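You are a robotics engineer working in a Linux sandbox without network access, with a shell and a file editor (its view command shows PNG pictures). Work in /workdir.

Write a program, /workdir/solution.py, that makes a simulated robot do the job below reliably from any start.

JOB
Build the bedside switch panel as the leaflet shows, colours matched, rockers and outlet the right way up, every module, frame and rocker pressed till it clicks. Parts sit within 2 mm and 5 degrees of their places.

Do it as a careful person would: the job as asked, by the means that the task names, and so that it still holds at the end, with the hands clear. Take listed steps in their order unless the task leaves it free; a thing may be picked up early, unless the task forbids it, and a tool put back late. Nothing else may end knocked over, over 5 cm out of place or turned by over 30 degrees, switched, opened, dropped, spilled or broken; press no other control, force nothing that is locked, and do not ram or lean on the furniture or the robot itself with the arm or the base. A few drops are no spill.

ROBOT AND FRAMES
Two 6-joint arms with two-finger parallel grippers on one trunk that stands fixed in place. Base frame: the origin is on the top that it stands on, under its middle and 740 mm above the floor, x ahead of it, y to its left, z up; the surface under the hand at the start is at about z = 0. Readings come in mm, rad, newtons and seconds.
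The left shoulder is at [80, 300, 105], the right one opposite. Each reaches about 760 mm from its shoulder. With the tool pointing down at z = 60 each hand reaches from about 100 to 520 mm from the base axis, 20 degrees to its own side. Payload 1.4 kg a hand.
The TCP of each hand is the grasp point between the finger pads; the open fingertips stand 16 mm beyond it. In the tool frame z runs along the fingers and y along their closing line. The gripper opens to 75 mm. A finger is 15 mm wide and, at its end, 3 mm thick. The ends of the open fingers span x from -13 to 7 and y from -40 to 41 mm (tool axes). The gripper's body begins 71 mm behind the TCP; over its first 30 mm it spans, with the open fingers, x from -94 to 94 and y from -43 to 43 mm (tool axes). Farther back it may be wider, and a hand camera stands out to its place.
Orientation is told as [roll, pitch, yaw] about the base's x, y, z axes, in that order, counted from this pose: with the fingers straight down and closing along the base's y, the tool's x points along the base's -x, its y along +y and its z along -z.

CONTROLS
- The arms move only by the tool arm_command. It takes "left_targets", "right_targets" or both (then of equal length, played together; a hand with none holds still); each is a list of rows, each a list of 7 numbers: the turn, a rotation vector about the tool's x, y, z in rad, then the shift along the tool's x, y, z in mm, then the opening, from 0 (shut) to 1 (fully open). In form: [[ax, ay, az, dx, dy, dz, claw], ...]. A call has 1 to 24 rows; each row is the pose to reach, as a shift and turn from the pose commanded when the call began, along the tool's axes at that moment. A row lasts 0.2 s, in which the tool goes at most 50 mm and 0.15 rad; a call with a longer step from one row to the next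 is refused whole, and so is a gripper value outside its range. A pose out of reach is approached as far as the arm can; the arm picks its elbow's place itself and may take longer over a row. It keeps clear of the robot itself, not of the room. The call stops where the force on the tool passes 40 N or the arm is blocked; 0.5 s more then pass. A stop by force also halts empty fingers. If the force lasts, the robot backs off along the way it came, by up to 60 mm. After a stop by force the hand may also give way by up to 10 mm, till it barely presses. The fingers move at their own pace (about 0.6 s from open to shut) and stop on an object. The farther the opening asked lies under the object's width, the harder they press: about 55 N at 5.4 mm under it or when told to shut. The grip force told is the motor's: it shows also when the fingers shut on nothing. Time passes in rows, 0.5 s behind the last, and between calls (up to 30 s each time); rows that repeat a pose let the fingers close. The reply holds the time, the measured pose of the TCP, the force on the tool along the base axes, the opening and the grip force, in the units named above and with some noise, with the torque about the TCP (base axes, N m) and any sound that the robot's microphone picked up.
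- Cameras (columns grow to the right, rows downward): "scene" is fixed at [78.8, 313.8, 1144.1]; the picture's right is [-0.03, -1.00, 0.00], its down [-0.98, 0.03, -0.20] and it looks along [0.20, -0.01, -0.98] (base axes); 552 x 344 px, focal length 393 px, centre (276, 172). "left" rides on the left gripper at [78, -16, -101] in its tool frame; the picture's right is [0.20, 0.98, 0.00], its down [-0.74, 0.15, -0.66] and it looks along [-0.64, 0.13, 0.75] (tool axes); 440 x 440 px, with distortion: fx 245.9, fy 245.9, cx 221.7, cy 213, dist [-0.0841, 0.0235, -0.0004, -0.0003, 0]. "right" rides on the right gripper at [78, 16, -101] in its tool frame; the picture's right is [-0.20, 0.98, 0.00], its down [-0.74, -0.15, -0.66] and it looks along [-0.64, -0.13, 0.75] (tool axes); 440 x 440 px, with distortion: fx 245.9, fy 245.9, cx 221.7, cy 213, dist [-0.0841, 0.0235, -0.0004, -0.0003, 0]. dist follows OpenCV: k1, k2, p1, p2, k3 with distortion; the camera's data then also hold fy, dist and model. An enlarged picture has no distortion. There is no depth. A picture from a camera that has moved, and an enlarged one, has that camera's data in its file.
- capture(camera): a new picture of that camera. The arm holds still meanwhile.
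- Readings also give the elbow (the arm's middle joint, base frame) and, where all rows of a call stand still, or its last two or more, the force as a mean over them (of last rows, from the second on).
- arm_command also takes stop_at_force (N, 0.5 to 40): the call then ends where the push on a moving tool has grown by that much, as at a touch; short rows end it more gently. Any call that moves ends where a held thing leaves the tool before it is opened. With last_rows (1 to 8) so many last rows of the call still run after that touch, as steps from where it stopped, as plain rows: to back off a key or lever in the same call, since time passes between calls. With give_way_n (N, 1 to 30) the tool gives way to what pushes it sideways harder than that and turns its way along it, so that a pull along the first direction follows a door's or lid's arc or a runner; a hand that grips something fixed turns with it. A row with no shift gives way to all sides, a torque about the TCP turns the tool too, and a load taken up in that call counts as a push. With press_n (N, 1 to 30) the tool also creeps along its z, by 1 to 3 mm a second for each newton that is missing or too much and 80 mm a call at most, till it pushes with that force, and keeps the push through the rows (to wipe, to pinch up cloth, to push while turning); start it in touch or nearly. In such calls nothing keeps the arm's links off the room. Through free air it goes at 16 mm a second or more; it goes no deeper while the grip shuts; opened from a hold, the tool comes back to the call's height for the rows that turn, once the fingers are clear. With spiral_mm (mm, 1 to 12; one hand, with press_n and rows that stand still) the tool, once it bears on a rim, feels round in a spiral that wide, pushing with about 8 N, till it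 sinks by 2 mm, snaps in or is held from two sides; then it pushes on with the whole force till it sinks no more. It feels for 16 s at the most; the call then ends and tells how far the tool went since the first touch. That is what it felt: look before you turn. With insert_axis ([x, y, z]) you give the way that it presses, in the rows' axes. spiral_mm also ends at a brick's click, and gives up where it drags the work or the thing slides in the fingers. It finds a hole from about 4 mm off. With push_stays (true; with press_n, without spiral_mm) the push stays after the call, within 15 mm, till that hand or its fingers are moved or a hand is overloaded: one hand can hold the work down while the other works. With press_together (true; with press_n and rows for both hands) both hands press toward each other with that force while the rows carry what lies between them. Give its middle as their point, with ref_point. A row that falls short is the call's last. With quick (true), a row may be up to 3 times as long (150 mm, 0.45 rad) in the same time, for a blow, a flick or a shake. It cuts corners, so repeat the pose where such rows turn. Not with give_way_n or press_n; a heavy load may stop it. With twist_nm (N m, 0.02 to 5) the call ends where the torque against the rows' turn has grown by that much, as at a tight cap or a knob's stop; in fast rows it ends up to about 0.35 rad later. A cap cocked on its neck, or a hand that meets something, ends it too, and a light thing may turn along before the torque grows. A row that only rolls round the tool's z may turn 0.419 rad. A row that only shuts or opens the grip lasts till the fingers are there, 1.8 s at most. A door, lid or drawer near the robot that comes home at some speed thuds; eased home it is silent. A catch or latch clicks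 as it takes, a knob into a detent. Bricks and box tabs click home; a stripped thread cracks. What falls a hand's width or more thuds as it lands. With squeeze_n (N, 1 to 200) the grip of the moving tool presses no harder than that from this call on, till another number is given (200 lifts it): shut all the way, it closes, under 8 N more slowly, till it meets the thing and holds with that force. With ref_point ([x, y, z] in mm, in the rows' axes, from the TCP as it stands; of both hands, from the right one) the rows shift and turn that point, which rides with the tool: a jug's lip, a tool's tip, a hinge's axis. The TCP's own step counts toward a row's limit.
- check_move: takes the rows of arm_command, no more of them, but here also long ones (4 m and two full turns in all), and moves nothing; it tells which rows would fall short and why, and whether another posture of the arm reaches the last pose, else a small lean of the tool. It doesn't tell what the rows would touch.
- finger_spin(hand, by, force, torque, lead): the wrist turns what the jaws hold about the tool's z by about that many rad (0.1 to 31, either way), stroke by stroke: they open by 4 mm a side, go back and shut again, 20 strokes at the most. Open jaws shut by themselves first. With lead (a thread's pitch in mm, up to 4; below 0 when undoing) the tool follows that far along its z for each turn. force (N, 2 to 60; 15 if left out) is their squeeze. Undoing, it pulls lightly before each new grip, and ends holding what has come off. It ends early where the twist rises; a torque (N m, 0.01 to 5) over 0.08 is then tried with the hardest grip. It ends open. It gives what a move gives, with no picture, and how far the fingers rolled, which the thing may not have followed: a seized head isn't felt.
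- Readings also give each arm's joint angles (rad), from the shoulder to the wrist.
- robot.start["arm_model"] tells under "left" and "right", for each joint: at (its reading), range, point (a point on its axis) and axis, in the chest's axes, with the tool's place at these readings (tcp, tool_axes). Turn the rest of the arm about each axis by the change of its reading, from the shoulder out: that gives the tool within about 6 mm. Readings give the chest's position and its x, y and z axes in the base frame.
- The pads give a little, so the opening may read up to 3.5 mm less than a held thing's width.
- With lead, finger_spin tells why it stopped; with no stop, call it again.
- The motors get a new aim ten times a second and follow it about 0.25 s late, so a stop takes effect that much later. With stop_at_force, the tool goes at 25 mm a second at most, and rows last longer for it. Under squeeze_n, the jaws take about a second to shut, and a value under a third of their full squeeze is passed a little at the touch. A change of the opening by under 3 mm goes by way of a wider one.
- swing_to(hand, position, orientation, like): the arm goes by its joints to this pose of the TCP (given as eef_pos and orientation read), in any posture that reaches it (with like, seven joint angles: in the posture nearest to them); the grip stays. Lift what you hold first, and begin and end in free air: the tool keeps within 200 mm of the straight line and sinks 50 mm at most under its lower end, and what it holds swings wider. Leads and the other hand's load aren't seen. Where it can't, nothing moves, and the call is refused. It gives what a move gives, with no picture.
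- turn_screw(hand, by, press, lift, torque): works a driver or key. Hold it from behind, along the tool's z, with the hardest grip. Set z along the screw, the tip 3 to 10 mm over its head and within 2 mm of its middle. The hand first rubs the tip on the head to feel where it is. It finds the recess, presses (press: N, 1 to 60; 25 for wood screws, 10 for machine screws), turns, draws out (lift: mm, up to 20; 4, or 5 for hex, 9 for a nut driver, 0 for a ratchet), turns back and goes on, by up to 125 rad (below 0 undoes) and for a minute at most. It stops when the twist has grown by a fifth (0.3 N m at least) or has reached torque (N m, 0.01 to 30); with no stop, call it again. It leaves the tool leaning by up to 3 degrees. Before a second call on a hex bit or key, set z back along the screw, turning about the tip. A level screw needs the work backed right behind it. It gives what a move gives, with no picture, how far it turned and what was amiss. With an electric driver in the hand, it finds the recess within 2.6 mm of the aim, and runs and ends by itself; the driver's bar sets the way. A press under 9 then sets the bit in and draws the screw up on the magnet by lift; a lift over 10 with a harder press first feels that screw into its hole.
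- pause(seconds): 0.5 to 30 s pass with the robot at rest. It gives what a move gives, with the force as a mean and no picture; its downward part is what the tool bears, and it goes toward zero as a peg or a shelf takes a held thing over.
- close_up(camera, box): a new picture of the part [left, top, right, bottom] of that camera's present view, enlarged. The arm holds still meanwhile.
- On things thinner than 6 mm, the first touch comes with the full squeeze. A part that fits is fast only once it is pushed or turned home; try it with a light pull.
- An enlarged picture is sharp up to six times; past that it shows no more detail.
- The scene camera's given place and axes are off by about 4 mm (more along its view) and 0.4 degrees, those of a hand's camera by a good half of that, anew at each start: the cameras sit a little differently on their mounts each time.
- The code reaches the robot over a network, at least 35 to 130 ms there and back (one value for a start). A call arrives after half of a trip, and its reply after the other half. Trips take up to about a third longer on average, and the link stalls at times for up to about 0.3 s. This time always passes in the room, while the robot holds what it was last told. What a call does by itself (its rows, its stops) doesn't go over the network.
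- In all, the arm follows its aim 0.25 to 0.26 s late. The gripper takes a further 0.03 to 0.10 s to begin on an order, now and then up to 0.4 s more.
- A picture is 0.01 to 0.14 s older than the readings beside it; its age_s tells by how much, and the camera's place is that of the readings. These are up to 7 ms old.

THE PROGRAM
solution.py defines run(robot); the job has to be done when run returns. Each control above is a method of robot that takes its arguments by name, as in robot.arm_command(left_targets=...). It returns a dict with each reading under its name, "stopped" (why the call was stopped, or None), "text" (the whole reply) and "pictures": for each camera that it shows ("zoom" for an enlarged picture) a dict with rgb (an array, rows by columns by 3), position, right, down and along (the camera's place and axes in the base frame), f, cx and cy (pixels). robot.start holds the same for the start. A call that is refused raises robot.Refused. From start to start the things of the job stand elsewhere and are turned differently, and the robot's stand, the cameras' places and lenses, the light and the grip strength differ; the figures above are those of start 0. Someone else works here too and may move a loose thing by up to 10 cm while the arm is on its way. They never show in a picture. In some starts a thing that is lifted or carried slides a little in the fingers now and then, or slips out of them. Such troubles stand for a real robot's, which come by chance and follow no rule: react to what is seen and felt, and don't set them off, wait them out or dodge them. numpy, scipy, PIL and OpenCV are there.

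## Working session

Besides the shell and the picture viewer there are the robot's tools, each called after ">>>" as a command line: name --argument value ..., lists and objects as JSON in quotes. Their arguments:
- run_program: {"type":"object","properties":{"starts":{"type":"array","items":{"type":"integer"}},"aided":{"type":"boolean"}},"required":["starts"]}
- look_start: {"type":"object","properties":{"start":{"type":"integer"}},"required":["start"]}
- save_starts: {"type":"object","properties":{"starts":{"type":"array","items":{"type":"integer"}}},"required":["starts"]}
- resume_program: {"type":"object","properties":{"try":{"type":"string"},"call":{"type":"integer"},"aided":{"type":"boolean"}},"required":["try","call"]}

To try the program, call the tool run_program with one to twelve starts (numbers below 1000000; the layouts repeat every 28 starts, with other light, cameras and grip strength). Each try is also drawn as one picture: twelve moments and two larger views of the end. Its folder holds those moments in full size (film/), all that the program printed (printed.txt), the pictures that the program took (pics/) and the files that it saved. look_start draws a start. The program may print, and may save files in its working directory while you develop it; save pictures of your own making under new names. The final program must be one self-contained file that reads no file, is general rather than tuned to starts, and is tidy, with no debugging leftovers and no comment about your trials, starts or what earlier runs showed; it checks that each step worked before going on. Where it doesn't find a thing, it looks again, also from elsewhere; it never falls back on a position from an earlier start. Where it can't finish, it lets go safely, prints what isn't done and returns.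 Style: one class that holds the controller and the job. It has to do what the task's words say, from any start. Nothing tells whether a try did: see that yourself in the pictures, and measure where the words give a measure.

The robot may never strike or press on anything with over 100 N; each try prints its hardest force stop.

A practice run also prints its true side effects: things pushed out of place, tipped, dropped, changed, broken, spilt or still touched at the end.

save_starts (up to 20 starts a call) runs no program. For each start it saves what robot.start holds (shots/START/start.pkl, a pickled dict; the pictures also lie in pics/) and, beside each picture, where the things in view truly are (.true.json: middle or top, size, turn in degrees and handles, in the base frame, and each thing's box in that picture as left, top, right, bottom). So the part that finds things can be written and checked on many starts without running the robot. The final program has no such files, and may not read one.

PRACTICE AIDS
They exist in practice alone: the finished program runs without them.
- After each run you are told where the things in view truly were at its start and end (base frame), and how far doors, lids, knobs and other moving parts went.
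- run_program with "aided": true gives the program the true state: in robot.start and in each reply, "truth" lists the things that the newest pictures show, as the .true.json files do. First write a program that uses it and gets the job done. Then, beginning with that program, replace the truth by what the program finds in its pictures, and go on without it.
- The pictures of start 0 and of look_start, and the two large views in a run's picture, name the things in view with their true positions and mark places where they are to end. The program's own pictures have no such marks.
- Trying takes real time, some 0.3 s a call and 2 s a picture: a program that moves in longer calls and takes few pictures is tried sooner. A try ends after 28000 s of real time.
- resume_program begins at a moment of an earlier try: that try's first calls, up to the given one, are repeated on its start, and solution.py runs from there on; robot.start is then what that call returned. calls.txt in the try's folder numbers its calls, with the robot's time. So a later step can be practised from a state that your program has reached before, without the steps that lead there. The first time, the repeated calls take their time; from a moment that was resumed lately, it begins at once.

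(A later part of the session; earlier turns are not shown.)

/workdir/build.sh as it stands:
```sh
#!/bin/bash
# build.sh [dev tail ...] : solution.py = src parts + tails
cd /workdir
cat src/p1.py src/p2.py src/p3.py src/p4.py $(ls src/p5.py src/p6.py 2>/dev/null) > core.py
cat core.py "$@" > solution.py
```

```bash
cd /workdir && ./build.sh && wc -l solution.py && awk 'length>120' core.py | wc -l
```

```text
1719 solution.py
0
```

```bash
cd /workdir && sed -n 1,420p solution.py
```

```text
"""Builds the bedside switch panel: six modules, four cover frames, five rockers.

Lengths are in mm, angles in rad, forces in N. A pose is a 4 x 4 matrix in the base frame. A part's
own frame has its origin in the middle of its underside, y toward the panel's upper edge and z up.
"""
import re
from contextlib import suppress
from functools import lru_cache
from itertools import product
from types import SimpleNamespace as Record

import cv2
import numpy as np
from numpy.linalg import inv, norm
from scipy.linalg import block_diag
from scipy.spatial import ConvexHull, KDTree
from scipy.spatial.transform import Rotation

# ---------------------------------------------------------------------------------------- geometry

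QUARTER = np.pi / 2
UP = np.array([0.0, 0.0, 1.0])


def rx(a):
    c, s = np.cos(a), np.sin(a)
    return np.array([[1, 0, 0], [0, c, -s], [0, s, c]])


def ry(a):
    c, s = np.cos(a), np.sin(a)
    return np.array([[c, 0, s], [0, 1, 0], [-s, 0, c]])


def rz(a):
    c, s = np.cos(a), np.sin(a)
    return np.array([[c, -s, 0], [s, c, 0], [0, 0, 1]])


def unit(a):
    return a / np.maximum(norm(a, axis=-1, keepdims=True), 1e-9)


def pose(turn=None, place=(0, 0, 0)):
    T = np.eye(4)
    T[:3, 3] = place
    if turn is not None:
        T[:3, :3] = turn
    return T


def flat(x, y, yaw=0.0, z=0.0):
    """The pose of something that stands upright."""
    return pose(rz(yaw), (x, y, z))


def yaw_of(T):
    return np.arctan2(T[1, 0] - T[0, 1], T[0, 0] + T[1, 1])


def lean_of(T):
    """The angle between a pose's z axis and the vertical, up or down."""
    return np.arccos(min(abs(T[2, 2]), 1))


def lifted(T, height):
    return pose(place=height * UP) @ T


def apply(T, points):
    return np.asarray(points, float) @ T[:3, :3].T + T[:3, 3]


def nudge(T, step):
    """T shifted by step[:3] and turned about its origin by step[3:], both in the outer frame."""
    return pose(Rotation.from_rotvec(step[3:]).as_matrix() @ T[:3, :3], T[:3, 3] + step[:3])


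def gap(A, B):
    """The step that nudges A onto B."""
    return np.r_[B[:3, 3] - A[:3, 3], Rotation.from_matrix(B[:3, :3] @ A[:3, :3].T).as_rotvec()]


def spread(T, shift, turn, pivot=None):
    """Covariance of a step of T: deviations along and about T's own axes, turning about pivot."""
    K = np.kron(np.eye(2), T[:3, :3])
    if pivot is not None:
        K[:3, 3:] = np.cross(T[:3, :3].T, T[:3, 3] - pivot).T
    return K @ np.diag(np.r_[np.ones(3) * shift, np.ones(3) * turn] ** 2) @ K.T


# -------------------------------------------------------------------------------------- kinematics

HANDS = ("left", "right")
SIDE = {"left": 1, "right": -1}
ROOT = {hand: np.array([60.0, 300.0 * SIDE[hand], 105.0]) for hand in HANDS}
DOWN = np.diag([-1.0, 1.0, -1.0])
UPPER_ARM, FOREARM, WRIST = 264.0, np.array([245.0, 0.0, 60.0]), 74.0
TOOL = np.array([44.0, 0.0, 166.3])
LOWEST = np.array([-2.58, -1.535, 0.035 - QUARTER, -1.535 - QUARTER, -1.535, -2.059])
HIGHEST = np.array([2.58, 2.059, 3.054 - QUARTER, 1.535 - QUARTER, 1.535, 2.059])
STIFFNESS = np.array([80.0, 80.0, 80.0, 10.0, 10.0, 10.0]) * 1000  # N mm / rad
STRAIGHT = np.arctan2(FOREARM[2], FOREARM[0]) - QUARTER  # the elbow's angle when stretched
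OPEN = 75.0
TIP = np.array([[-3.7, 0.0, 15.5], [6.8, 0.0, 15.5]])  # the corners of a fingertip
PAD = np.array([0.5, 0.0, 12.0])  # the point between the fingers by which parts are held


def chain(hand, q, shift=0.0):
    """Forward kinematics: a point on each joint's axis, the axes, and the tool's pose."""
    yaw = rz(q[0])
    upper, fore, wrist = (yaw @ ry(a) for a in np.cumsum(q[1:4]))
    tool = wrist @ rx(q[4]) @ rz(q[5]) @ DOWN
    links = [ROOT[hand] + shift, 20 * yaw[:, 0], UPPER_ARM * upper[:, 2], fore @ FOREARM,
             -WRIST * wrist[:, 2], np.zeros(3)]
    points = np.cumsum(links, axis=0)
    axes = np.array([UP, yaw[:, 1], yaw[:, 1], yaw[:, 1], wrist[:, 0], -tool[:, 2]])
    return Record(points=points, axes=axes, tool=pose(tool, points[5] + tool @ TOOL))


def solve(hand, T):
    """Inverse kinematics with the elbow up; None where the pose is too far away."""
    w = T[:3, 3] - T[:3, :3] @ TOOL - ROOT[hand]
    yaw = np.arctan2(w[1], w[0])
    M = rz(-yaw) @ T[:3, :3] @ DOWN
    pitch = np.arctan2(M[0, 2], M[2, 2])
    r, z = np.hypot(w[0], w[1]) - 20 + WRIST * np.sin(pitch), w[2] + WRIST * np.cos(pitch)
    c = (UPPER_ARM ** 2 + r * r + z * z - FOREARM @ FOREARM) / (2 * UPPER_ARM * np.hypot(r, z))
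    if abs(c) > 1:
        return None
    shoulder = QUARTER - np.arctan2(z, r) - np.arccos(c)
    fore = STRAIGHT + QUARTER - np.arctan2(z - UPPER_ARM * np.cos(shoulder),
                                           r - UPPER_ARM * np.sin(shoulder))
    return np.array([yaw, shoulder, fore - shoulder, pitch - fore,
                     np.arcsin(np.clip(-M[1, 2], -1, 1)), np.arctan2(M[1, 0], M[1, 1])])


def slack(q):
    """How far the nearest joint is from its end, or the elbow from being too straight."""
    return -1.0 if q is None else min((q - LOWEST).min(), (HIGHEST - q).min(), q[2] - STRAIGHT - 0.2)


def yielding(hand, q, point):
    """How far the joints' aim must lie beyond q for the tool to bear down on a point with one newton."""
    arm = chain(hand, q)
    return -np.cross(arm.axes, point - arm.points)[:, 2] / STIFFNESS


def gravity_load(hand, q):
    """The arm's own weight on its shoulder and elbow, in N m, less that of a middling posture."""
    arm = chain(hand, q)
    p = arm.points
    centres = np.array([(p[1] + p[2]) / 2, (p[2] + p[3]) / 2, (p[3] + p[4]) / 2, p[4],
                        p[4] + 70 * arm.tool[:3, 2]])
    weights = np.array([1.2, 1.0, 0.45, 0.4, 0.8]) * 9.81e-3
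    out = rz(q[0])[:, 0]
    return np.array([weights @ (centres - p[1]) @ out - 7.0, weights[1:] @ (centres[1:] - p[2]) @ out - 5.0])


def sensitivity(hand, q, point):
    """How six joint offsets, two compliances and a shift of the whole arm move what it holds at a point."""
    arm = chain(hand, q)
    J = np.c_[np.cross(arm.axes, point - arm.points), arm.axes].T
    return np.c_[J, J[:, 1:3] * gravity_load(hand, q), np.eye(6, 3)]


def arm_doubt(hand):
    """The covariance of these errors. Amid the work they leave the TCP within millimetres of its reading."""
    T = pose(DOWN, (400, ROOT[hand][1], 110))
    K = np.diag(np.r_[np.radians([1.5, 1.3, 1.3, 3.0, 3.0, 3.0, 0.1, 0.2]), 3, 3, 3])
    K[8:, :8] = -sensitivity(hand, solve(hand, T), T[:3, 3])[:3, :8] @ K[:8, :8]
    return K @ K.T


def finger_edges(width):
    """Cross-sections of both fingers in the tool frame, from the tip to the root."""
    rows = [(13.4, -3.7, 0.0, 6.8, 1.7), (2.0, -14.5, 0.0, 6.9, 3.9), (-13.9, -29.1, 0.8, 6.8, 6.8),
            (-42.0, -53.7, 2.4, 7.2, 18.3), (-64.0, -72.0, 2.4, 7.2, 28.0)]
    return np.array([[[(x, side * (width / 2 + y), z) for x, y in
                       ((far, inner), (near, inner), (near, outer), (far, outer))]
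                      for z, far, inner, near, outer in rows] for side in (-1, 1)])


@lru_cache(maxsize=None)
def hand_balls(hand, width):
    """Balls (x, y, z, radius) in the tool frame that outline the gripper and its camera."""
    rings = finger_edges(width)[:, :4]
    fingers = np.concatenate([rings, (rings[:, 1:] + rings[:, :-1]) / 2], axis=1)[:, :, 2:].reshape(-1, 3)
    balls = [(*p, 2) for p in fingers]
    for side in (-1, 1):
        balls += [(x, side * (width / 2 + 16), -54, 11) for x in (-83, -55, -27, 0)]
        balls += [(x, side * 35, -72, 11) for x in (-83, -40, 0)]
    return np.array(balls + [(-44, 0, -105, 34), (88, -16 * SIDE[hand], -106, 20),
                             (45, -8 * SIDE[hand], -115, 8)], float)


def arm_balls(arm, tool_balls):
    """Balls that outline the wrist with what it carries, the base with the upper arm, and the forearm."""
    p, across, out = arm.points, arm.axes[3], arm.axes[4]
    around = np.arange(6) * np.pi / 3
    motor = p[4] + 82 * out + 25 * (np.outer(np.cos(around), across) + np.outer(np.sin(around), np.cross(out, across)))
    wrist = np.r_[np.c_[apply(arm.tool, tool_balls[:, :3]), tool_balls[:, 3]], np.c_[motor, np.full(6, 11)],
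                  np.c_[[p[3], p[4], p[4] + 55 * out], np.full(3, 34)]]
    upper = np.c_[np.r_[np.linspace(p[0] - 90 * UP, p[0], 4), np.linspace(p[1], p[2], 8)], [42] * 4 + [62] + [42] * 7]
    return wrist, upper, np.c_[np.linspace(p[2], p[3], 8), np.full(8, 34)]


def ball_distance(a, b):
    return (norm(a[:, None, :3] - b[:, :3], axis=2) - a[:, 3:] - b[:, 3]).min()


def block_distance(balls, T, size):
    """The least distance between balls and a block of this size that stands at pose T."""
    inside = np.abs(apply(inv(T), balls[:, :3]) - size[2] / 2 * UP) - np.asarray(size) / 2
    return (norm(np.maximum(inside, 0), axis=1) + np.minimum(inside.max(axis=1), 0) - balls[:, 3]).min()


# ------------------------------------------------------------------------------ shapes of the kit

COLOURS = {"wood": (128, 87, 50), "steel": (135, 130, 115), "base": (85, 28, 18),
           "cream": (195, 180, 135), "white": (200, 185, 155), "black": (28, 22, 16),
           "red": (175, 45, 32), "green": (62, 120, 55), "blue": (60, 90, 130),
           "yellow": (190, 135, 28), "grey": (92, 88, 76), "finger": (42, 36, 30)}
MATERIALS = list(COLOURS)
LOG_COLOURS = np.log(np.array(list(COLOURS.values())) + 8.0)

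BOX_SIZE = (380.0, 120.0, 52.0)
PLATE = 52.0
GANGS = (-129.0, -43.0, 43.0, 129.0)
SLOTS = {"red": GANGS[0] - 11.4, "green": GANGS[0] + 11.4, "blue": GANGS[1] - 11.4,
         "yellow": GANGS[1] + 11.4, "grey": GANGS[2], "outlet": GANGS[3]}


def rect(x, y, width, length, turn=0.0):
    corners = np.array([[-1, -1], [1, -1], [1, 1], [-1, 1]]) * [width / 2, length / 2]
    return corners @ rz(turn)[:2, :2].T + [x, y]


def prism(outline, bottom, top, colour, rounding=0.0):
    """A convex solid: its bounding planes and its edges. With top == bottom it is a print."""
    low = np.c_[outline, np.full(len(outline), bottom)]
    high = np.c_[outline, np.full(len(outline), max(top, bottom + 0.05))]
    after = np.roll(np.arange(len(low)), -1)
    normals = unit(np.cross(high[after] - high, UP))
    planes = np.r_[np.c_[normals, -(normals * high).sum(axis=1)],
                   [(0, 0, 1, -high[0, 2]), (0, 0, -1, bottom)]]
    edges = list(zip(high, high[after], normals + UP))
    if top > bottom:
        edges += zip(low, low[after], normals - UP)
        edges += zip(low[after], high[after], normals + normals[after])
    return Record(planes=planes, colour=MATERIALS.index(colour),
                  edges=[(a, b, -0.29 * rounding * out) for a, b, out in edges])


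def convex(points, colour, edges=()):
    return Record(planes=np.unique(ConvexHull(points).equations.round(5), axis=0), corners=points,
                  colour=MATERIALS.index(colour), edges=[(a, b, np.zeros(3)) for a, b in edges])


def shape(solids):
    """Solids packed for ray casting, with points along their edges one millimetre apart."""
    rows = [np.r_[a + t * unit(b - a), unit(b - a), inset] for solid in solids
            for a, b, inset in solid.edges for t in np.arange(1.2, norm(b - a) - 1.0)]
    rows = np.array(rows).reshape(-1, 9)
    return Record(planes=np.concatenate([s.planes for s in solids]),
                  counts=[len(s.planes) for s in solids], colours=np.array([s.colour for s in solids]),
                  points=rows[:, :3], tangents=rows[:, 3:6], insets=rows[:, 6:])


def joined(placed):
    """One shape from several (shape, pose) pairs."""
    def gather(pick):
        return np.concatenate([pick(m, T) for m, T in placed])
    return Record(planes=gather(lambda m, T: m.planes @ inv(T)), counts=gather(lambda m, T: m.counts),
                  colours=gather(lambda m, T: m.colours), points=gather(lambda m, T: apply(T, m.points)),
                  tangents=gather(lambda m, T: m.tangents @ T[:3, :3].T),
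                  insets=gather(lambda m, T: m.insets @ T[:3, :3].T))


def cast(scene, origin, targets):
    """Depth, material and surface normal where rays toward the targets meet a shape."""
    planes, first = scene.planes, np.r_[0, np.cumsum(scene.counts)[:-1]]
    slope = unit(targets - origin) @ planes[:, :3].T
    slope[np.abs(slope) < 1e-9] = 1e-9
    t = -(planes[:, :3] @ origin + planes[:, 3]) / slope
    inward = np.where(slope < 0, t, -1e9)
    enter = np.maximum.reduceat(inward, first, axis=1)
    leave = np.minimum.reduceat(np.where(slope > 0, t, 1e9), first, axis=1)
    enter = np.where((enter < leave) & (enter > 0), enter, 1e6)
    depth = enter.min(axis=1)
    face = np.abs(inward - depth[:, None]).argmin(axis=1)
    return depth, np.where(depth < 1e6, scene.colours[enter.argmin(axis=1)], 0), planes[face, :3]


def skin(model, size, step, least=0.0):
    """A shape and a margin of table, seen from above: for each material its points and its weight."""
    x, y = (np.arange(step / 2, side / 2 + 8, step) for side in size[:2])
    grid = np.stack(np.meshgrid(np.r_[-x, x], np.r_[-y, y], 0), axis=-1).reshape(-1, 3)
    depth, materials, _ = cast(model, 1e5 * UP, grid)
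    grid[:, 2] = np.where(materials > 0, 1e5 - depth, size[2] - 4)
    shares = np.bincount(materials) / len(grid)
    weights = np.minimum(shares, 0.1) * (shares > least)
    return [(material, grid[materials == material], weight / weights.sum())
            for material, weight in enumerate(weights) if weight]


def surface(model, size):
    """Points spread evenly over the outside of a shape, from its middle, with their materials and normals."""
    middle, step, rows = size[2] / 2 * UP, max(size) / 12, []
    ticks = [(np.arange(count) + 0.5 - count / 2) * side / count for side in size for count in [round(side / step)]]
    for axis in np.r_[np.eye(3), -np.eye(3)]:
        grid = np.stack(np.meshgrid(*[[0] if a else t for a, t in zip(axis, ticks)]), axis=-1).reshape(-1, 3)
        depth, materials, normals = cast(model, 1e5 * axis, grid + middle)
        rows.append(np.c_[1e5 * axis + depth[:, None] * unit(grid + middle - 1e5 * axis) - middle,
                          normals, materials][materials > 0])
    rows = np.concatenate(rows)
    return Record(points=rows[:, :3], normals=rows[:, 3:6], materials=rows[:, 6].astype(int))


def box_shape():
    length, width, base, hole = 346.4, 88.2, 20.0, 40.5
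    holes = [(x, 42.3 if x in GANGS else 19.7) for x in SLOTS.values()]
    cuts = [-length / 2] + [x + side * w / 2 for x, w in holes for side in (-1, 1)] + [length / 2]
    solids = [prism(rect(0, side * (width + hole) / 4, length, (width - hole) / 2), base, PLATE, "steel", 0.3)
              for side in (-1, 1)]
    solids += [prism(rect((a + b) / 2, 0, b - a, hole), base, PLATE, "steel", 0.3)
               for a, b in zip(cuts[::2], cuts[1::2])]
    solids += [prism(rect(x, 0, w, hole), base, PLATE - 27, "steel") for x, w in holes]
    solids += [prism(rect(x, -31.5, 15.75, 8.75), PLATE, PLATE, colour)
               for colour, x in SLOTS.items() if colour in COLOURS]
    return shape(solids + [prism(rect(0, 0, 378.5, 119), 0, base, "base", 1.5),
                           prism(rect(0, -52, 101, 11.8), base, base, "cream")])


def module_shape(colour, width):
    return shape([prism(rect(0, 0, width - 4.3, 39.2), 0.3, 23.8, "black"),
                  prism(rect(0, 0, 0.994 * width, 44.8), 23.8, 32, colour, 0.6),
                  prism(rect(0, 0, 10.3, 24.3), 32, 35.6, "white", 0.7)])


def outlet_shape():
    slots = ((6.35, 11, 0), (-6.35, 11, 0), (0, -2, 0), (7, -13, 0.525), (-7, -13, -0.525))
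    return shape([prism(rect(0, 0, 40.7, 39.1), 1, 24.4, "black"),
                  prism(rect(0, 0, 45.1, 45.1), 24.4, 37, "cream", 1.1)]
                 + [prism(rect(x, y, 2, 7, turn), 37, 37, "black") for x, y, turn in slots])


def frame_shape():
    outer, inner = rect(0, 0, 84, 84), rect(0, 0, 46, 46)
    return shape([prism(np.array([outer[k - 1], outer[k], inner[k], inner[k - 1]]), 0, 12, "cream", 1.0)
                  for k in range(4)])


def rocker_shape(colour, width):
    return shape([prism(rect(0, 0, width, 44.9), 0, 9.25, "cream", 1.3),
                  prism(rect(0, 10, width - 3.15, 21.6), 9.4, 9.4, colour),
                  prism(rect(0, 0, 11.3, 24.8), -0.05, -0.05, "white")])


def hand_solids(width):
    """The gripper as convex solids in the tool frame; only the fingers' front parts have edges."""
    solids = [convex(np.array([(x, y, z) for x in (-80, 7) for y in (-44, 44) for z in (-64, -100)]), "finger")]
    for rings in finger_edges(width):
        for k, (a, b) in enumerate(zip(rings, rings[1:])):
            edges = [(a[0], b[0]), (a[2], b[2])] * (k < 3) + [(a[0], a[1]), (a[1], a[2])] * (k == 0)
            solids.append(convex(np.r_[a, b], "finger", edges))
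    return solids


# grip: the height on a part at which the fingers take it; span: their distance when they press it.
KINDS = {"module": dict(grip=27.0, span=31.0), "frame": dict(grip=7.0, span=63.0), "rocker": dict(grip=5.4, span=8.0)}
# A part's turn when it lies on each of its faces, and the flips that it takes from there to stand upright.
STANCES = np.array([np.eye(3), ry(QUARTER), ry(-QUARTER), rx(QUARTER), rx(-QUARTER), rx(np.pi)])
FLIPS = (0, 1, 1, 1, 1, 2)
TILTS = (0.0, 0.2, -0.2, 0.4, -0.4, 0.55, -0.55, 0.7, 0.85, -0.7)  # of the fingers, about their closing line
SKEWS = [(yaw, roll) for roll in (0, 0.25, -0.25) for yaw in (0, 0.25, -0.25, 0.5, -0.5, 0.8, -0.8)]


def finger_pose(turn, tilt, height, offset=0.0):
    """The tool over a part's middle, or beside it along the closing line, with its tips at this height."""
    R = rz(turn * QUARTER) @ ry(-tilt) @ DOWN
    x, y, _ = R @ ([0, offset, 0] - PAD)
    return pose(R, (x, y, height - (TIP @ R.T)[:, 2].min()))


def resting(part, R, x, y):
    """The pose of a part that touches the table with this turn, its middle over (x, y)."""
    return pose(R, (*((x, y) - R[:2] @ part.middle), -(part.corners @ R[2]).min()))


def levelled(part, T):
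    """The pose nearest to T in which a part lies flat on one of its faces."""
    stance = max(part.stances, key=lambda stance: stance[2] @ T[2, :3])
    R = rz(yaw_of(T[:3, :3] @ stance.T)) @ stance
    return pose(R, apply(T, part.middle) - R @ part.middle)


def landings(part, grip):
    """How a part can be set down with the tool at pose grip on it, the fewest flips from upright first.

    Where the hand would meet the table, the part is let go leaning a little and drops onto its face.
    """
    balls = hand_balls("left", OPEN)
    balls = balls[balls[:, 3] > 2]
    centres, options = apply(grip, balls[:, :3]), []
    for flips, stance in zip(FLIPS, part.stances):
        if abs(stance[2] @ grip[:3, 1]) < 0.45 and stance[2] @ grip[:3, 2] < -0.3:
            for lean in (0, 0.1, -0.1, 0.18, -0.18, 0.26, -0.26):
                R = stance @ Rotation.from_rotvec(lean * grip[:3, 1]).as_matrix()
                if (centres @ R[2] - balls[:, 3]).min() - (part.corners @ R[2]).min() > 7:
                    options.append(Record(flips=flips, stance=stance, turn=R))
                    break
    return options


def grasps(part):
    """The tool's poses on a part for each of its stances, with how skew the fingers may close before the part
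    squirts out, and the flips that are left after setting it down."""
    found = []
    for stance, turn, tilt in product(part.stances, range(4), TILTS):
```

```bash
cd /workdir && sed -n 421,800p solution.py
```

```text
        across, closing = np.abs(rz(turn * QUARTER)[:, :2].T @ stance)
        point = part.middle if closing[2] > 0.5 else part.grip * UP
        width, offsets = (19, (-32.5, 32.5)) if part.kind == "frame" else (round(closing @ part.size), (0,))
        for offset in offsets:
            T = pose(stance.T, point) @ finger_pose(turn, tilt, -1.0, offset)
            found.append(Record(T=T, width=width, skew=min(across @ part.size / width - 0.2, 1 if width < 23 else 0.5),
                                flips=min((way.flips for way in landings(part, T)), default=3)))
    return found


def make_part(name, kind, model, size, face, seat, turns, heights, push=3.0):
    """face: the height of the face that is pressed; seat: its pose in the box; turns: the quarter turns
    that leave it the same; heights: those above its seat at which it is clear of its neighbours (entry),
    under which it is past their rims (inside), and down to which it is lowered (low), ending with a push."""
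    part = Record(name=name, kind=kind, shape=model, size=size, face=face, seat=seat, turns=turns, **KINDS[kind],
                  **dict(zip(("entry", "inside", "low"), heights)), stances=STANCES[:1 if kind == "frame" else 6],
                  middle=size[2] / 2 * UP, corners=np.array(list(product((-0.5, 0.5), (-0.5, 0.5), (0, 1)))) * size,
                  skin=skin(model, size, 1.0 if name == "outlet" else 2.0), surface=surface(model, size),
                  push=push, pose=None, sighting=None, last_seen=None, tried=[], box=None, presses=0, removals=0,
                  placed=False, seated=False)
    part.grasps = grasps(part)
    return part


def kit():
    """The parts in the leaflet's order. The wide rocker is let go short of its catch: snapped in from a firm
    grip, it levers its module loose."""
    switches = [(colour, 45.0 if x in GANGS else 22.0, x, colour in ("green", "yellow"))
                for colour, x in SLOTS.items() if colour != "outlet"]
    parts = [make_part(f"{colour} module", "module", module_shape(colour, width), (width, 45, 36), 32,
                       flat(x, 0, 0, PLATE - 24), (0, 2), (31 if second else 24, 18, 14.5))
             for colour, width, x, second in switches]
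    parts += [make_part("outlet", "module", outlet_shape(), (45, 45, 37), 37,
                        flat(SLOTS["outlet"], 0, 0, PLATE - 24), (0,), (24, 18, 14.5))]
    parts += [make_part(f"frame {k + 1}", "frame", frame_shape(), (84, 84, 12), 12,
                        flat(x, 0, 0, PLATE), (0, 1, 2, 3), (13, 10.5, 7) if x == SLOTS["outlet"] else (13, 5.5, 2))
              for k, x in enumerate(GANGS)]
    parts += [make_part(f"{colour} rocker", "rocker", rocker_shape(colour, width), (width, 44, 10), 9.5,
                        flat(x, 0, 0, PLATE + 8), (0,), (10, 6.5, 0) if second else (4, 5, 3 if x in GANGS else 0),
                        0.5 if x in GANGS else 3.0)
              for colour, width, x, second in switches]
    return parts


# ------------------------------------------------------------------------------------------ vision

def camera_pose(picture):
    axes = np.array([picture["right"], picture["down"], picture["along"]], float).T
    return pose(Rotation.from_matrix(axes).as_matrix(), picture["position"])


def make_view(picture, T):
    """A picture with its lens data, taken from pose T."""
    rgb = np.asarray(picture["rgb"], np.float32)
    return Record(T=T, f=picture["f"], centre=np.array([picture["cx"], picture["cy"]]) - 0.5,
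                  k=np.array(picture.get("dist", (0, 0)))[:2], rgb=rgb,
                  image=cv2.GaussianBlur(rgb, (0, 0), 0.7), size=np.array(rgb.shape[1::-1]))


def project(view, points):
    X = (points - view.T[:3, 3]) @ view.T[:3, :3]
    x = X[..., :2] / np.maximum(X[..., 2:], 1)
    r2 = np.minimum((x * x).sum(axis=-1, keepdims=True), 3)
    return x * (1 + view.k[0] * r2 + view.k[1] * r2 * r2) * view.f + view.centre


def within(view, pixels, border):
    return ((pixels > border) & (pixels < view.size - 1 - border)).all(axis=-1)


def sample(image, pixels):
    maps = pixels.astype(np.float32).reshape(len(pixels), -1, 2)
    values = cv2.remap(image, maps[..., 0], maps[..., 1], cv2.INTER_LINEAR, borderMode=cv2.BORDER_REPLICATE)
    return values.reshape(pixels.shape[:-1] + image.shape[2:])


def thinned(items, limit):
    return items[np.linspace(0, len(items) - 1, limit).astype(int)] if len(items) > limit else items


def visible_edges(view, model, T, others, limit):
    """The model's edge points that should show, the way across each, the colour step there, their length."""
    scene, eye = joined([(model, T)] + others), view.T[:3, 3]
    points = apply(T, model.points)
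    inside = np.flatnonzero(within(view, project(view, points), 4))
    index = thinned(inside, 4 * limit)
    spacing = len(inside) / max(len(index), 1)
    index = index[cast(scene, eye, points[index])[0] > norm(points[index] - eye, axis=1) - 0.3]
    points, tangents = points[index], model.tangents[index] @ T[:3, :3].T
    rays = unit(points - eye)
    across = unit(np.cross(tangents, rays))
    depth_a, colour_a, normal_a = cast(scene, eye, points + 0.4 * across)
    depth_b, colour_b, normal_b = cast(scene, eye, points - 0.4 * across)
    real = (colour_a != colour_b) | ((normal_a * normal_b).sum(axis=1) < 0.9) | (np.abs(depth_a - depth_b) > 5)
    real &= np.abs((tangents * rays).sum(axis=1)) < 0.95
    keep = thinned(np.flatnonzero(real), limit)
    return index[keep], across[keep], LOG_COLOURS[colour_a[keep]] - LOG_COLOURS[colour_b[keep]], real.sum() * spacing


def edge_candidates(view, pixels, normals, contrast, reach):
    """Offsets and weights of the likeliest edges along each normal, given the colour step expected."""
    steps = np.arange(-reach - 1, reach + 1.01, 0.5)
    sideways = np.array([-1.5, 0, 1.5])[:, None] * np.c_[-normals[:, 1], normals[:, 0]][:, None, None]
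    colour = sample(view.image, (pixels[:, None] + steps[:, None] * normals[:, None])[:, :, None] + sideways)
    colour = colour.mean(axis=2)
    change = (colour[:, 4:] - colour[:, :-4]) / (cv2.blur(colour, (13, 1)) + 14)[:, 2:-2]
    light, light_step = change.mean(axis=2), contrast.mean(axis=1, keepdims=True)
    hue_step = contrast - light_step
    trust = np.clip(norm(hue_step, axis=1, keepdims=True) / 0.35, 0, 1)
    hue = ((change - light[..., None]) * unit(hue_step)[:, None]).sum(axis=2)
    contrary = (light * light_step < 0) & (np.abs(light_step) > 0.9)
    strength = np.maximum(np.abs(light) * np.where(contrary, 0.15, 1 - 0.6 * trust) + 2 * trust * hue, 0)
    sharp = np.maximum(strength - 0.5 * cv2.blur(strength, (17, 1)), 0)[:, 1:-1]
    before, here, after = strength[:, :-2], strength[:, 1:-1], strength[:, 2:]
    weights = ((here > before) & (here >= after)) * sharp ** 2 / (sharp ** 2 + 0.05 ** 2)
    weights *= 0.6 + 0.4 * sharp / (sharp + 0.25)
    offsets = steps[3:-3] + 0.25 * np.clip((before - after) / np.minimum(before - 2 * here + after, -1e-9), -2, 2)
    best = np.argsort(-weights, axis=1)[:, :8]
    return np.take_along_axis(offsets, best, axis=1), np.take_along_axis(weights, best, axis=1)


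def fit(view, model, guess, covariance, others=(), front=None, rounds=3, limit=500):
    """Lays a shape's edges on those in the picture, starting from an uncertain guess of its pose.

    Other shapes may hide it; the edges of one that is in front of it are not taken for its own.
    Gives the pose, its covariance, and a score: about the share of the edges that were found.
    """
    T, prior, doubt, random = guess, inv(covariance), covariance, np.random.default_rng(0)
    others = [*others, front] if front else list(others)
    foreign = KDTree(project(view, apply(front[1], front[0].points))) if front else None
    for stage in range(rounds):
        index, across, contrast, length = visible_edges(view, model, T, others, limit)
        if len(index) < 15:
            return Record(T=guess, covariance=covariance, score=0.0, length=0.0)
        points = apply(T, model.points[index] + model.insets[index])
        pixels = project(view, points)
        along = unit(project(view, points + 0.2 * model.tangents[index] @ T[:3, :3].T) - pixels)
        normals = np.c_[-along[:, 1], along[:, 0]]
        normals *= np.sign(((project(view, points + 0.2 * across) - pixels) * normals).sum(axis=1))[:, None]
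        slope = np.stack([((project(view, points + 0.1 * e) - pixels) * normals).sum(axis=1) / 0.1
                          for e in np.eye(3)], axis=1)
        J = np.c_[slope, np.cross(points - T[:3, 3], slope)]
        scatter = np.sqrt(((J @ doubt) * J).sum(axis=1))
        reach = int(np.clip(2.5 * np.percentile(scatter, 80) + 3, 5, 60))
        offsets, weights = edge_candidates(view, pixels, normals, contrast, reach)
        if front:
            weights *= foreign.query(pixels[:, None] + offsets[..., None] * normals[:, None])[0] > 2.5
        steps, widths = np.zeros((1, 6)), (1.2, 1.0, 0.8, 0.8, 0.8)
        if stage < rounds - 1:
            width = max(1.2, 0.3 * np.median(scatter))
            steps = np.r_[steps, random.multivariate_normal(np.zeros(6), doubt, 300 if stage else 1500)]
            grid = np.arange(-reach, reach + 0.01, 0.5)
            field = (weights[:, None] * np.exp(-0.5 * ((grid[:, None] - offsets[:, None]) / width) ** 2)).max(axis=2)
            cells = np.rint((J @ steps.T + reach) * 2).astype(int).clip(0, len(grid) - 1)
            steps = steps[np.argsort(-np.take_along_axis(field, cells, axis=1).sum(axis=0))[:4 if stage else 12]]
            widths = np.r_[np.geomspace(1.5 * width, 0.8, 8), 0.8, 0.8]
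        pull, share, results = gap(T, guess), min(1.0, 40 / len(index)), []
        for step in steps:
            for width in widths:
                match = weights * np.exp(-0.5 * ((offsets - (J @ step)[:, None]) / width) ** 2)
                vote = match / (match.sum(axis=1, keepdims=True) + 0.12) * share / width ** 2
                information = (J.T * vote.sum(axis=1)) @ J
                step = np.linalg.solve(information + prior, J.T @ (vote * offsets).sum(axis=1) + prior @ pull)
            found = match.max(axis=1)
            results.append((found.mean() - 0.004 * (step - pull) @ prior @ (step - pull), step, information, found))
        _, step, information, found = max(results, key=lambda result: result[0])
        T, doubt = nudge(T, step), inv(prior + information * (0.3 if stage else 0.02))
    return Record(T=T, covariance=inv(prior + information), score=found.mean(), length=length, found=found,
                  pixels=pixels + normals * (J @ step)[:, None])


def hidden_by(view, solids):
    """A mask of the pixels that these convex solids may cover."""
    mask = np.zeros(view.size[::-1], np.float32)
    for solid in solids:
        outline = cv2.convexHull(np.rint(project(view, solid.corners)).astype(np.int32))
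        cv2.fillConvexPoly(mask, outline, 1.0)
        cv2.polylines(mask, [outline], True, 1.0, int(view.f / 25))
    return mask


def in_sight(view, points):
    """Which points show in the picture, clear of the hand."""
    ahead = (points - view.T[:3, 3]) @ view.T[:3, 2] > 1
    pixels = project(view, points)
    return ahead & within(view, pixels, 1) & (sample(view.hidden, pixels) < 0.5)


def features(rgb):
    """Redness, blueness and brightness, all as logarithms."""
    logs = np.log(np.asarray(rgb, np.float32) + 8)
    return np.stack([logs[..., 0] - logs[..., 1], logs[..., 2] - logs[..., 1], logs.mean(axis=-1)], axis=-1)


def tones(view):
    """For each pixel, how well each material explains its colour next to that of the wood around."""
    seen, wood = features(cv2.GaussianBlur(view.rgb, (0, 0), 0.5)), features(COLOURS["wood"])
    hue = wood[:2]
    for width in (0.15, 0.1, 0.08, 0.07):
        wooden = np.exp(-0.5 * (((seen[..., :2] - hue) / width) ** 2).sum(axis=2)) * (1 - view.hidden) + 1e-9
        hue = np.tensordot(wooden, seen[..., :2]) / wooden.sum()
    small = cv2.resize(np.dstack([seen * wooden[..., None], wooden]), None, fx=0.25, fy=0.25,
                       interpolation=cv2.INTER_AREA)
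    near = cv2.GaussianBlur(small, (0, 0), 3 * view.f / view.T[2, 3]) + 0.03 * small.mean(axis=(0, 1))
    seen = np.moveaxis(seen - cv2.resize(near[..., :3] / near[..., 3:], tuple(view.size)) + wood, 2, 0).copy()
    misfits = []
    for name, colour in COLOURS.items():
        shades = [features(np.add(colour, paler * np.subtract(COLOURS["white"], colour)))
                  for paler in ((0, 0.15, 0.3) if name in SLOTS or name == "base" else (0,))]
        widths = (0.11, 0.11, {"wood": 0.5, "steel": 1.0}.get(name, 0.3))
        misfits.append(np.min([sum(((seen[k] - shade[k]) / widths[k]) ** 2 for k in range(3)) for shade in shades], 0))
    likely = (1 + (np.array(misfits) - np.min(misfits, axis=0)) / 4) ** -2
    likely[0] = np.maximum(likely[0], 0.6 * likely[MATERIALS.index("black")])
    return likely


def likeness(view, part, T):
    """The correlation between the pattern on a part's face and the picture, were the part at pose T."""
    points = np.concatenate([points for _, points, _ in part.skin])
    expected = np.concatenate([[list(COLOURS.values())[material]] * len(points) for material, points, _ in part.skin])
    face = (np.abs(points[:, :2]) < np.array(part.size[:2]) / 2 - 2).all(axis=1) & in_sight(view, apply(T, points))
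    if face.sum() < 40:
        return 0.0
    seen = sample(view.image, project(view, apply(T, points[face])))
    a, b = (features(rgb) * [2, 2, 1] for rgb in (expected[face], seen))
    a, b = a - a.mean(axis=0), b - b.mean(axis=0)
    return (a * b).sum() / (norm(a) * norm(b) + 1e-6)


def candidates(view, patches, cell, yaws, count, y, reach):
    """The upright poses on the table at which a thing's colours fit the picture best, with their scores."""
    height = np.concatenate([points[:, 2] for material, points, _ in patches if material]).mean()
    xs, ys = np.arange(30, 650, cell), y + np.arange(-reach, reach, cell)
    grid = np.stack(np.meshgrid(xs, ys, height), axis=-1)[:, :, 0]
    half = int(max(norm(points[:, :2], axis=1).max() for _, points, _ in patches) / cell) + 2
    clear = in_sight(view, grid).astype(np.float32)
    left, top, width, length = cv2.boundingRect(cv2.dilate(clear, np.ones((half, half))).astype(np.uint8))
    if not width:
        return []
    grid, clear = grid[top:top + length, left:left + width], clear[top:top + length, left:left + width]
    maps = [sample(view.tones[material], project(view, grid)) * clear for material, _, _ in patches]
    scores = np.ones((len(yaws),) + clear.shape, np.float32)
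    for score, yaw in zip(scores, yaws):
        for likely, (_, points, weight) in zip(maps, patches):
            row, column = np.rint(points @ rz(yaw).T / cell).astype(int).T[[1, 0]] + half
            kernel = np.zeros((2 * half + 1,) * 2, np.float32)
            np.add.at(kernel, (row, column), 1 / len(points))
            fitting, shown = (cv2.filter2D(m, -1, kernel, borderType=cv2.BORDER_CONSTANT) for m in (likely, clear))
            score *= ((fitting + 0.01) / (shown + 0.15)) ** weight
    best, found = scores.max(axis=0), []
    for _ in range(count):
        at = np.unravel_index(best.argmax(), best.shape)
        found.append((best[at], flat(*grid[at][:2], yaws[scores[:, at[0], at[1]].argmax()])))
        best[norm(grid - grid[at], axis=2) < 30] = 0
    return found


def stray_poses(view, part, scene, near, reach, count):
    """The poses, lying any way up on the known scene around a place, in which a part best explains the
    colours that the scene doesn't, but for those of bulky things. A population of guesses is bred toward them."""
    def cells(points):
        index = np.rint((points[..., :2] - grid[0, 0, :2]) / cell).astype(int).clip(0, len(grid) - 1)
        return index[..., 1], index[..., 0]

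    def rate(turns, places):
        """Lowers each guess onto the scene; gives its score."""
        points = part.surface.points @ turns.transpose(0, 2, 1) + places[:, None]
        rise = (relief[cells(points)] - points[..., 2]).max(axis=1)
        places[:, 2] += rise
        rays = points + rise[:, None, None] * UP - eye
        distance, at = norm(rays, axis=2), cells(eye + rays * (near[2] - eye[2]) / rays[..., 2:])
        facing = -((part.surface.normals @ turns.transpose(0, 2, 1)) * rays).sum(axis=2) / distance
        shown = np.maximum(facing, 0) * (distance < depth[at] + 4)
        return ((shown * evidence[(part.surface.materials, *at)]).mean(axis=1)
                - 0.004 * (places[:, 2] - relief[cells(places)]) - 0.1 * (norm(places - near, axis=1) / reach) ** 2)

    def fittest(turns, places, scores, count, apart):
        """The best guesses that differ from each other in place or in the way they lie."""
        scores, chosen = scores.copy(), []
        while len(chosen) < count and scores.max() > -np.inf:
            k = scores.argmax()
            chosen.append(k)
            alike = np.abs((turns[:, :, 0] * turns[k, :, 0]).sum(axis=1)) > (0.8 if part.kind != "frame" else -1)
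            scores[(norm(places - places[k], axis=1) < apart) & (turns[:, 2] @ turns[k, 2] > 0.9) & alike] = -np.inf
        return turns[chosen], places[chosen]

    def shaken(turns, angle):
        steps = random.normal(0, angle, (len(turns), 3)) * random.random((len(turns), 1))
        return Rotation.from_rotvec(steps).as_matrix() @ turns

    cell, eye, random = reach / 80, view.T[:3, 3], np.random.default_rng(0)
    steps = np.arange(-80, 81) * cell
    grid = near + np.stack(np.meshgrid(steps, steps, 0), axis=-1)[:, :, 0]
    depth, behind = np.array([cast(scene, eye, row)[:2] for row in grid]).swapaxes(0, 1)
    relief = np.maximum([1e5 - cast(scene, near * [1, 1, 0] + 1e5 * UP, row)[0] for row in grid], 0)
    relief = cv2.erode(relief, np.ones((3, 3)))
    likely = np.log([sample(tone, project(view, grid)) + 0.03 for tone in view.tones])
    evidence = likely - np.take_along_axis(likely, behind[None].astype(int), axis=0)
    hidden = np.pad(~in_sight(view, grid[1:-1, 1:-1]), 1, constant_values=True)
    strange = ((evidence.max(axis=0) > 1) | hidden).astype(np.float32)
    strange = cv2.morphologyEx(strange, cv2.MORPH_CLOSE, np.ones((3, 3)))
    window = (int((part.size[1] + 30) / cell),) * 2
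    bulky = cv2.dilate((cv2.blur(strange, window) > 0.9).astype(np.uint8), np.ones(window))
    evidence *= ~hidden * np.where(bulky, 0.3, 1)
    odd = cv2.blur(evidence[np.unique(part.surface.materials)].max(axis=0), (5, 5)).clip(0) ** 2 + 1e-6
    odd *= np.exp(-2 * (norm(grid - near, axis=2) / reach) ** 2)
    rays = unit(grid - eye).reshape(-1, 3)
    ground = eye + rays * np.minimum(depth.ravel(), -eye[2] / rays[:, 2])[:, None] - rays * part.middle[2]
    places = ground[random.choice(odd.size, 3000, p=odd.ravel() / odd.sum())]
    turns = Rotation.from_rotvec(random.uniform(-np.pi, np.pi, (3000, 1)) * UP).as_matrix()
    turns = shaken(turns @ part.stances[random.integers(len(part.stances), size=3000)], 0.4)
    places -= np.einsum("nij,nj->ni", turns, random.choice(part.surface.points, 3000))
    for step in np.geomspace(1, 0.2, 10):
        turns, places = (np.repeat(a, 25, axis=0) for a in fittest(turns, places, rate(turns, places), 40, 15))
        child = np.arange(len(turns)) % 25 > 0
        turns[child] = shaken(turns[child], 0.5 * step)
        places[child] += random.normal(0, 6 * step, (child.sum(), 3))
    turns, places = fittest(turns, places, rate(turns, places), count, 15)
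    return [pose(R, place - R @ part.middle) for R, place in zip(turns, places)]


# -------------------------------------------------------------------------------------- controller

VANTAGE = np.array([0.0, -0.21, 0.01, -0.25, -0.86, 1.83])  # the camera high up, looking down
PARKED = np.array([0.0, -0.45, -0.7, -0.12, 0.0, 0.0])  # the hand drawn up out of the other's way
MAST = np.array([(0, 0, z, 38) for z in range(0, 600, 25)], float)
FEET = [(flat(0, 0), (104, 104, 58))] + [(flat(*ROOT[hand][:2]), (80, 236, 66)) for hand in HANDS]
HOVER = 24.0  # the height over its grasp from which a part is looked at
REGRASP = 4.0  # the effort of putting a part down and taking it up again
FLIP = 10.0  # the same, with a quarter turn onto another face
CRUISE = 88.0  # the height of the hand's lowest point on its way over the kit
HIGH = 190.0  # the same for anywhere else
MARGIN = 55.0  # how far the table is taken to be free beyond the outermost parts
FORCES = (1.5, 2.5, 3.5, 4.5, 5.5, 7, 9, 12, 16, 21, 26)  # the steps of pressing
MOST_TROUBLES = 9  # with one part, before the job is given up
DITHER = np.array([1, 1, -1, 1, 1, 1]) * (np.linspace(0.016, 0.001, 20) * (-1) ** np.arange(20))[:, None]
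ERRORS = {"left": slice(0, 11), "right": slice(11, 22)}  # each arm's errors in the estimated state
BOX = slice(22, 25)  # the box's x, y and yaw in it


class PanelBuilder:
    """Drives both arms, keeps track of the kit, and builds the panel."""

    def __init__(self, robot):
        self.robot, self.reply = robot, robot.start
        self.parts, self.bare_box, self.box_found = kit(), box_shape(), False
        self.state = np.r_[np.tile(np.radians([0, 0, 0, 0, 0, 0, 0.12, 0.3, 0, 0, 0]), 2), 0, 0, 0]
        self.doubt = block_diag(*map(arm_doubt, HANDS), np.eye(3))
        self.limits = Record(left=-1000.0, right=1000.0, far=480.0)
        self.active, self.taken_spots = "left", []
        self.sounds, self.latched, self.loosened, self.unsure = [], 0, [], []
        self.arms, self.random = {}, np.random.default_rng(0)
        for hand in HANDS:
            picture = robot.start["pictures"][hand]
            self.arms[hand] = Record(
                command=None, in_step=False, opening=OPEN, bias=np.zeros(6), load=None,
                shift=None, calibrated=False, parked=False, balks=[],
                lens=make_view(picture, inv(chain(hand, self.posture(hand)).tool) @ camera_pose(picture)))

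    # Where the arms are. Postures are joint angles as the motors read them; poses are true ones.

    def posture(self, hand):
        roll, pitch, yaw = self.reply[f"{hand}_orientation"]
        return solve(hand, pose(rz(yaw) @ ry(pitch) @ rx(roll) @ DOWN, self.reply[f"{hand}_eef_pos"]))

    def width(self, hand):
        return self.reply[f"{hand}_gripper_width"]

    def joint_error(self, hand, q):
        errors = self.state[ERRORS[hand]]
        return errors[:6] + np.r_[0, errors[6:8] * gravity_load(hand, q), 0, 0, 0]

    def true_arm(self, hand, q):
        return chain(hand, q + self.joint_error(hand, q), self.state[ERRORS[hand]][8:])

    def tool(self, hand, q=None):
        return self.true_arm(hand, self.posture(hand) if q is None else q).tool

    def aim(self, hand, T):
        """The posture that puts the tool at T; None if there is none."""
```

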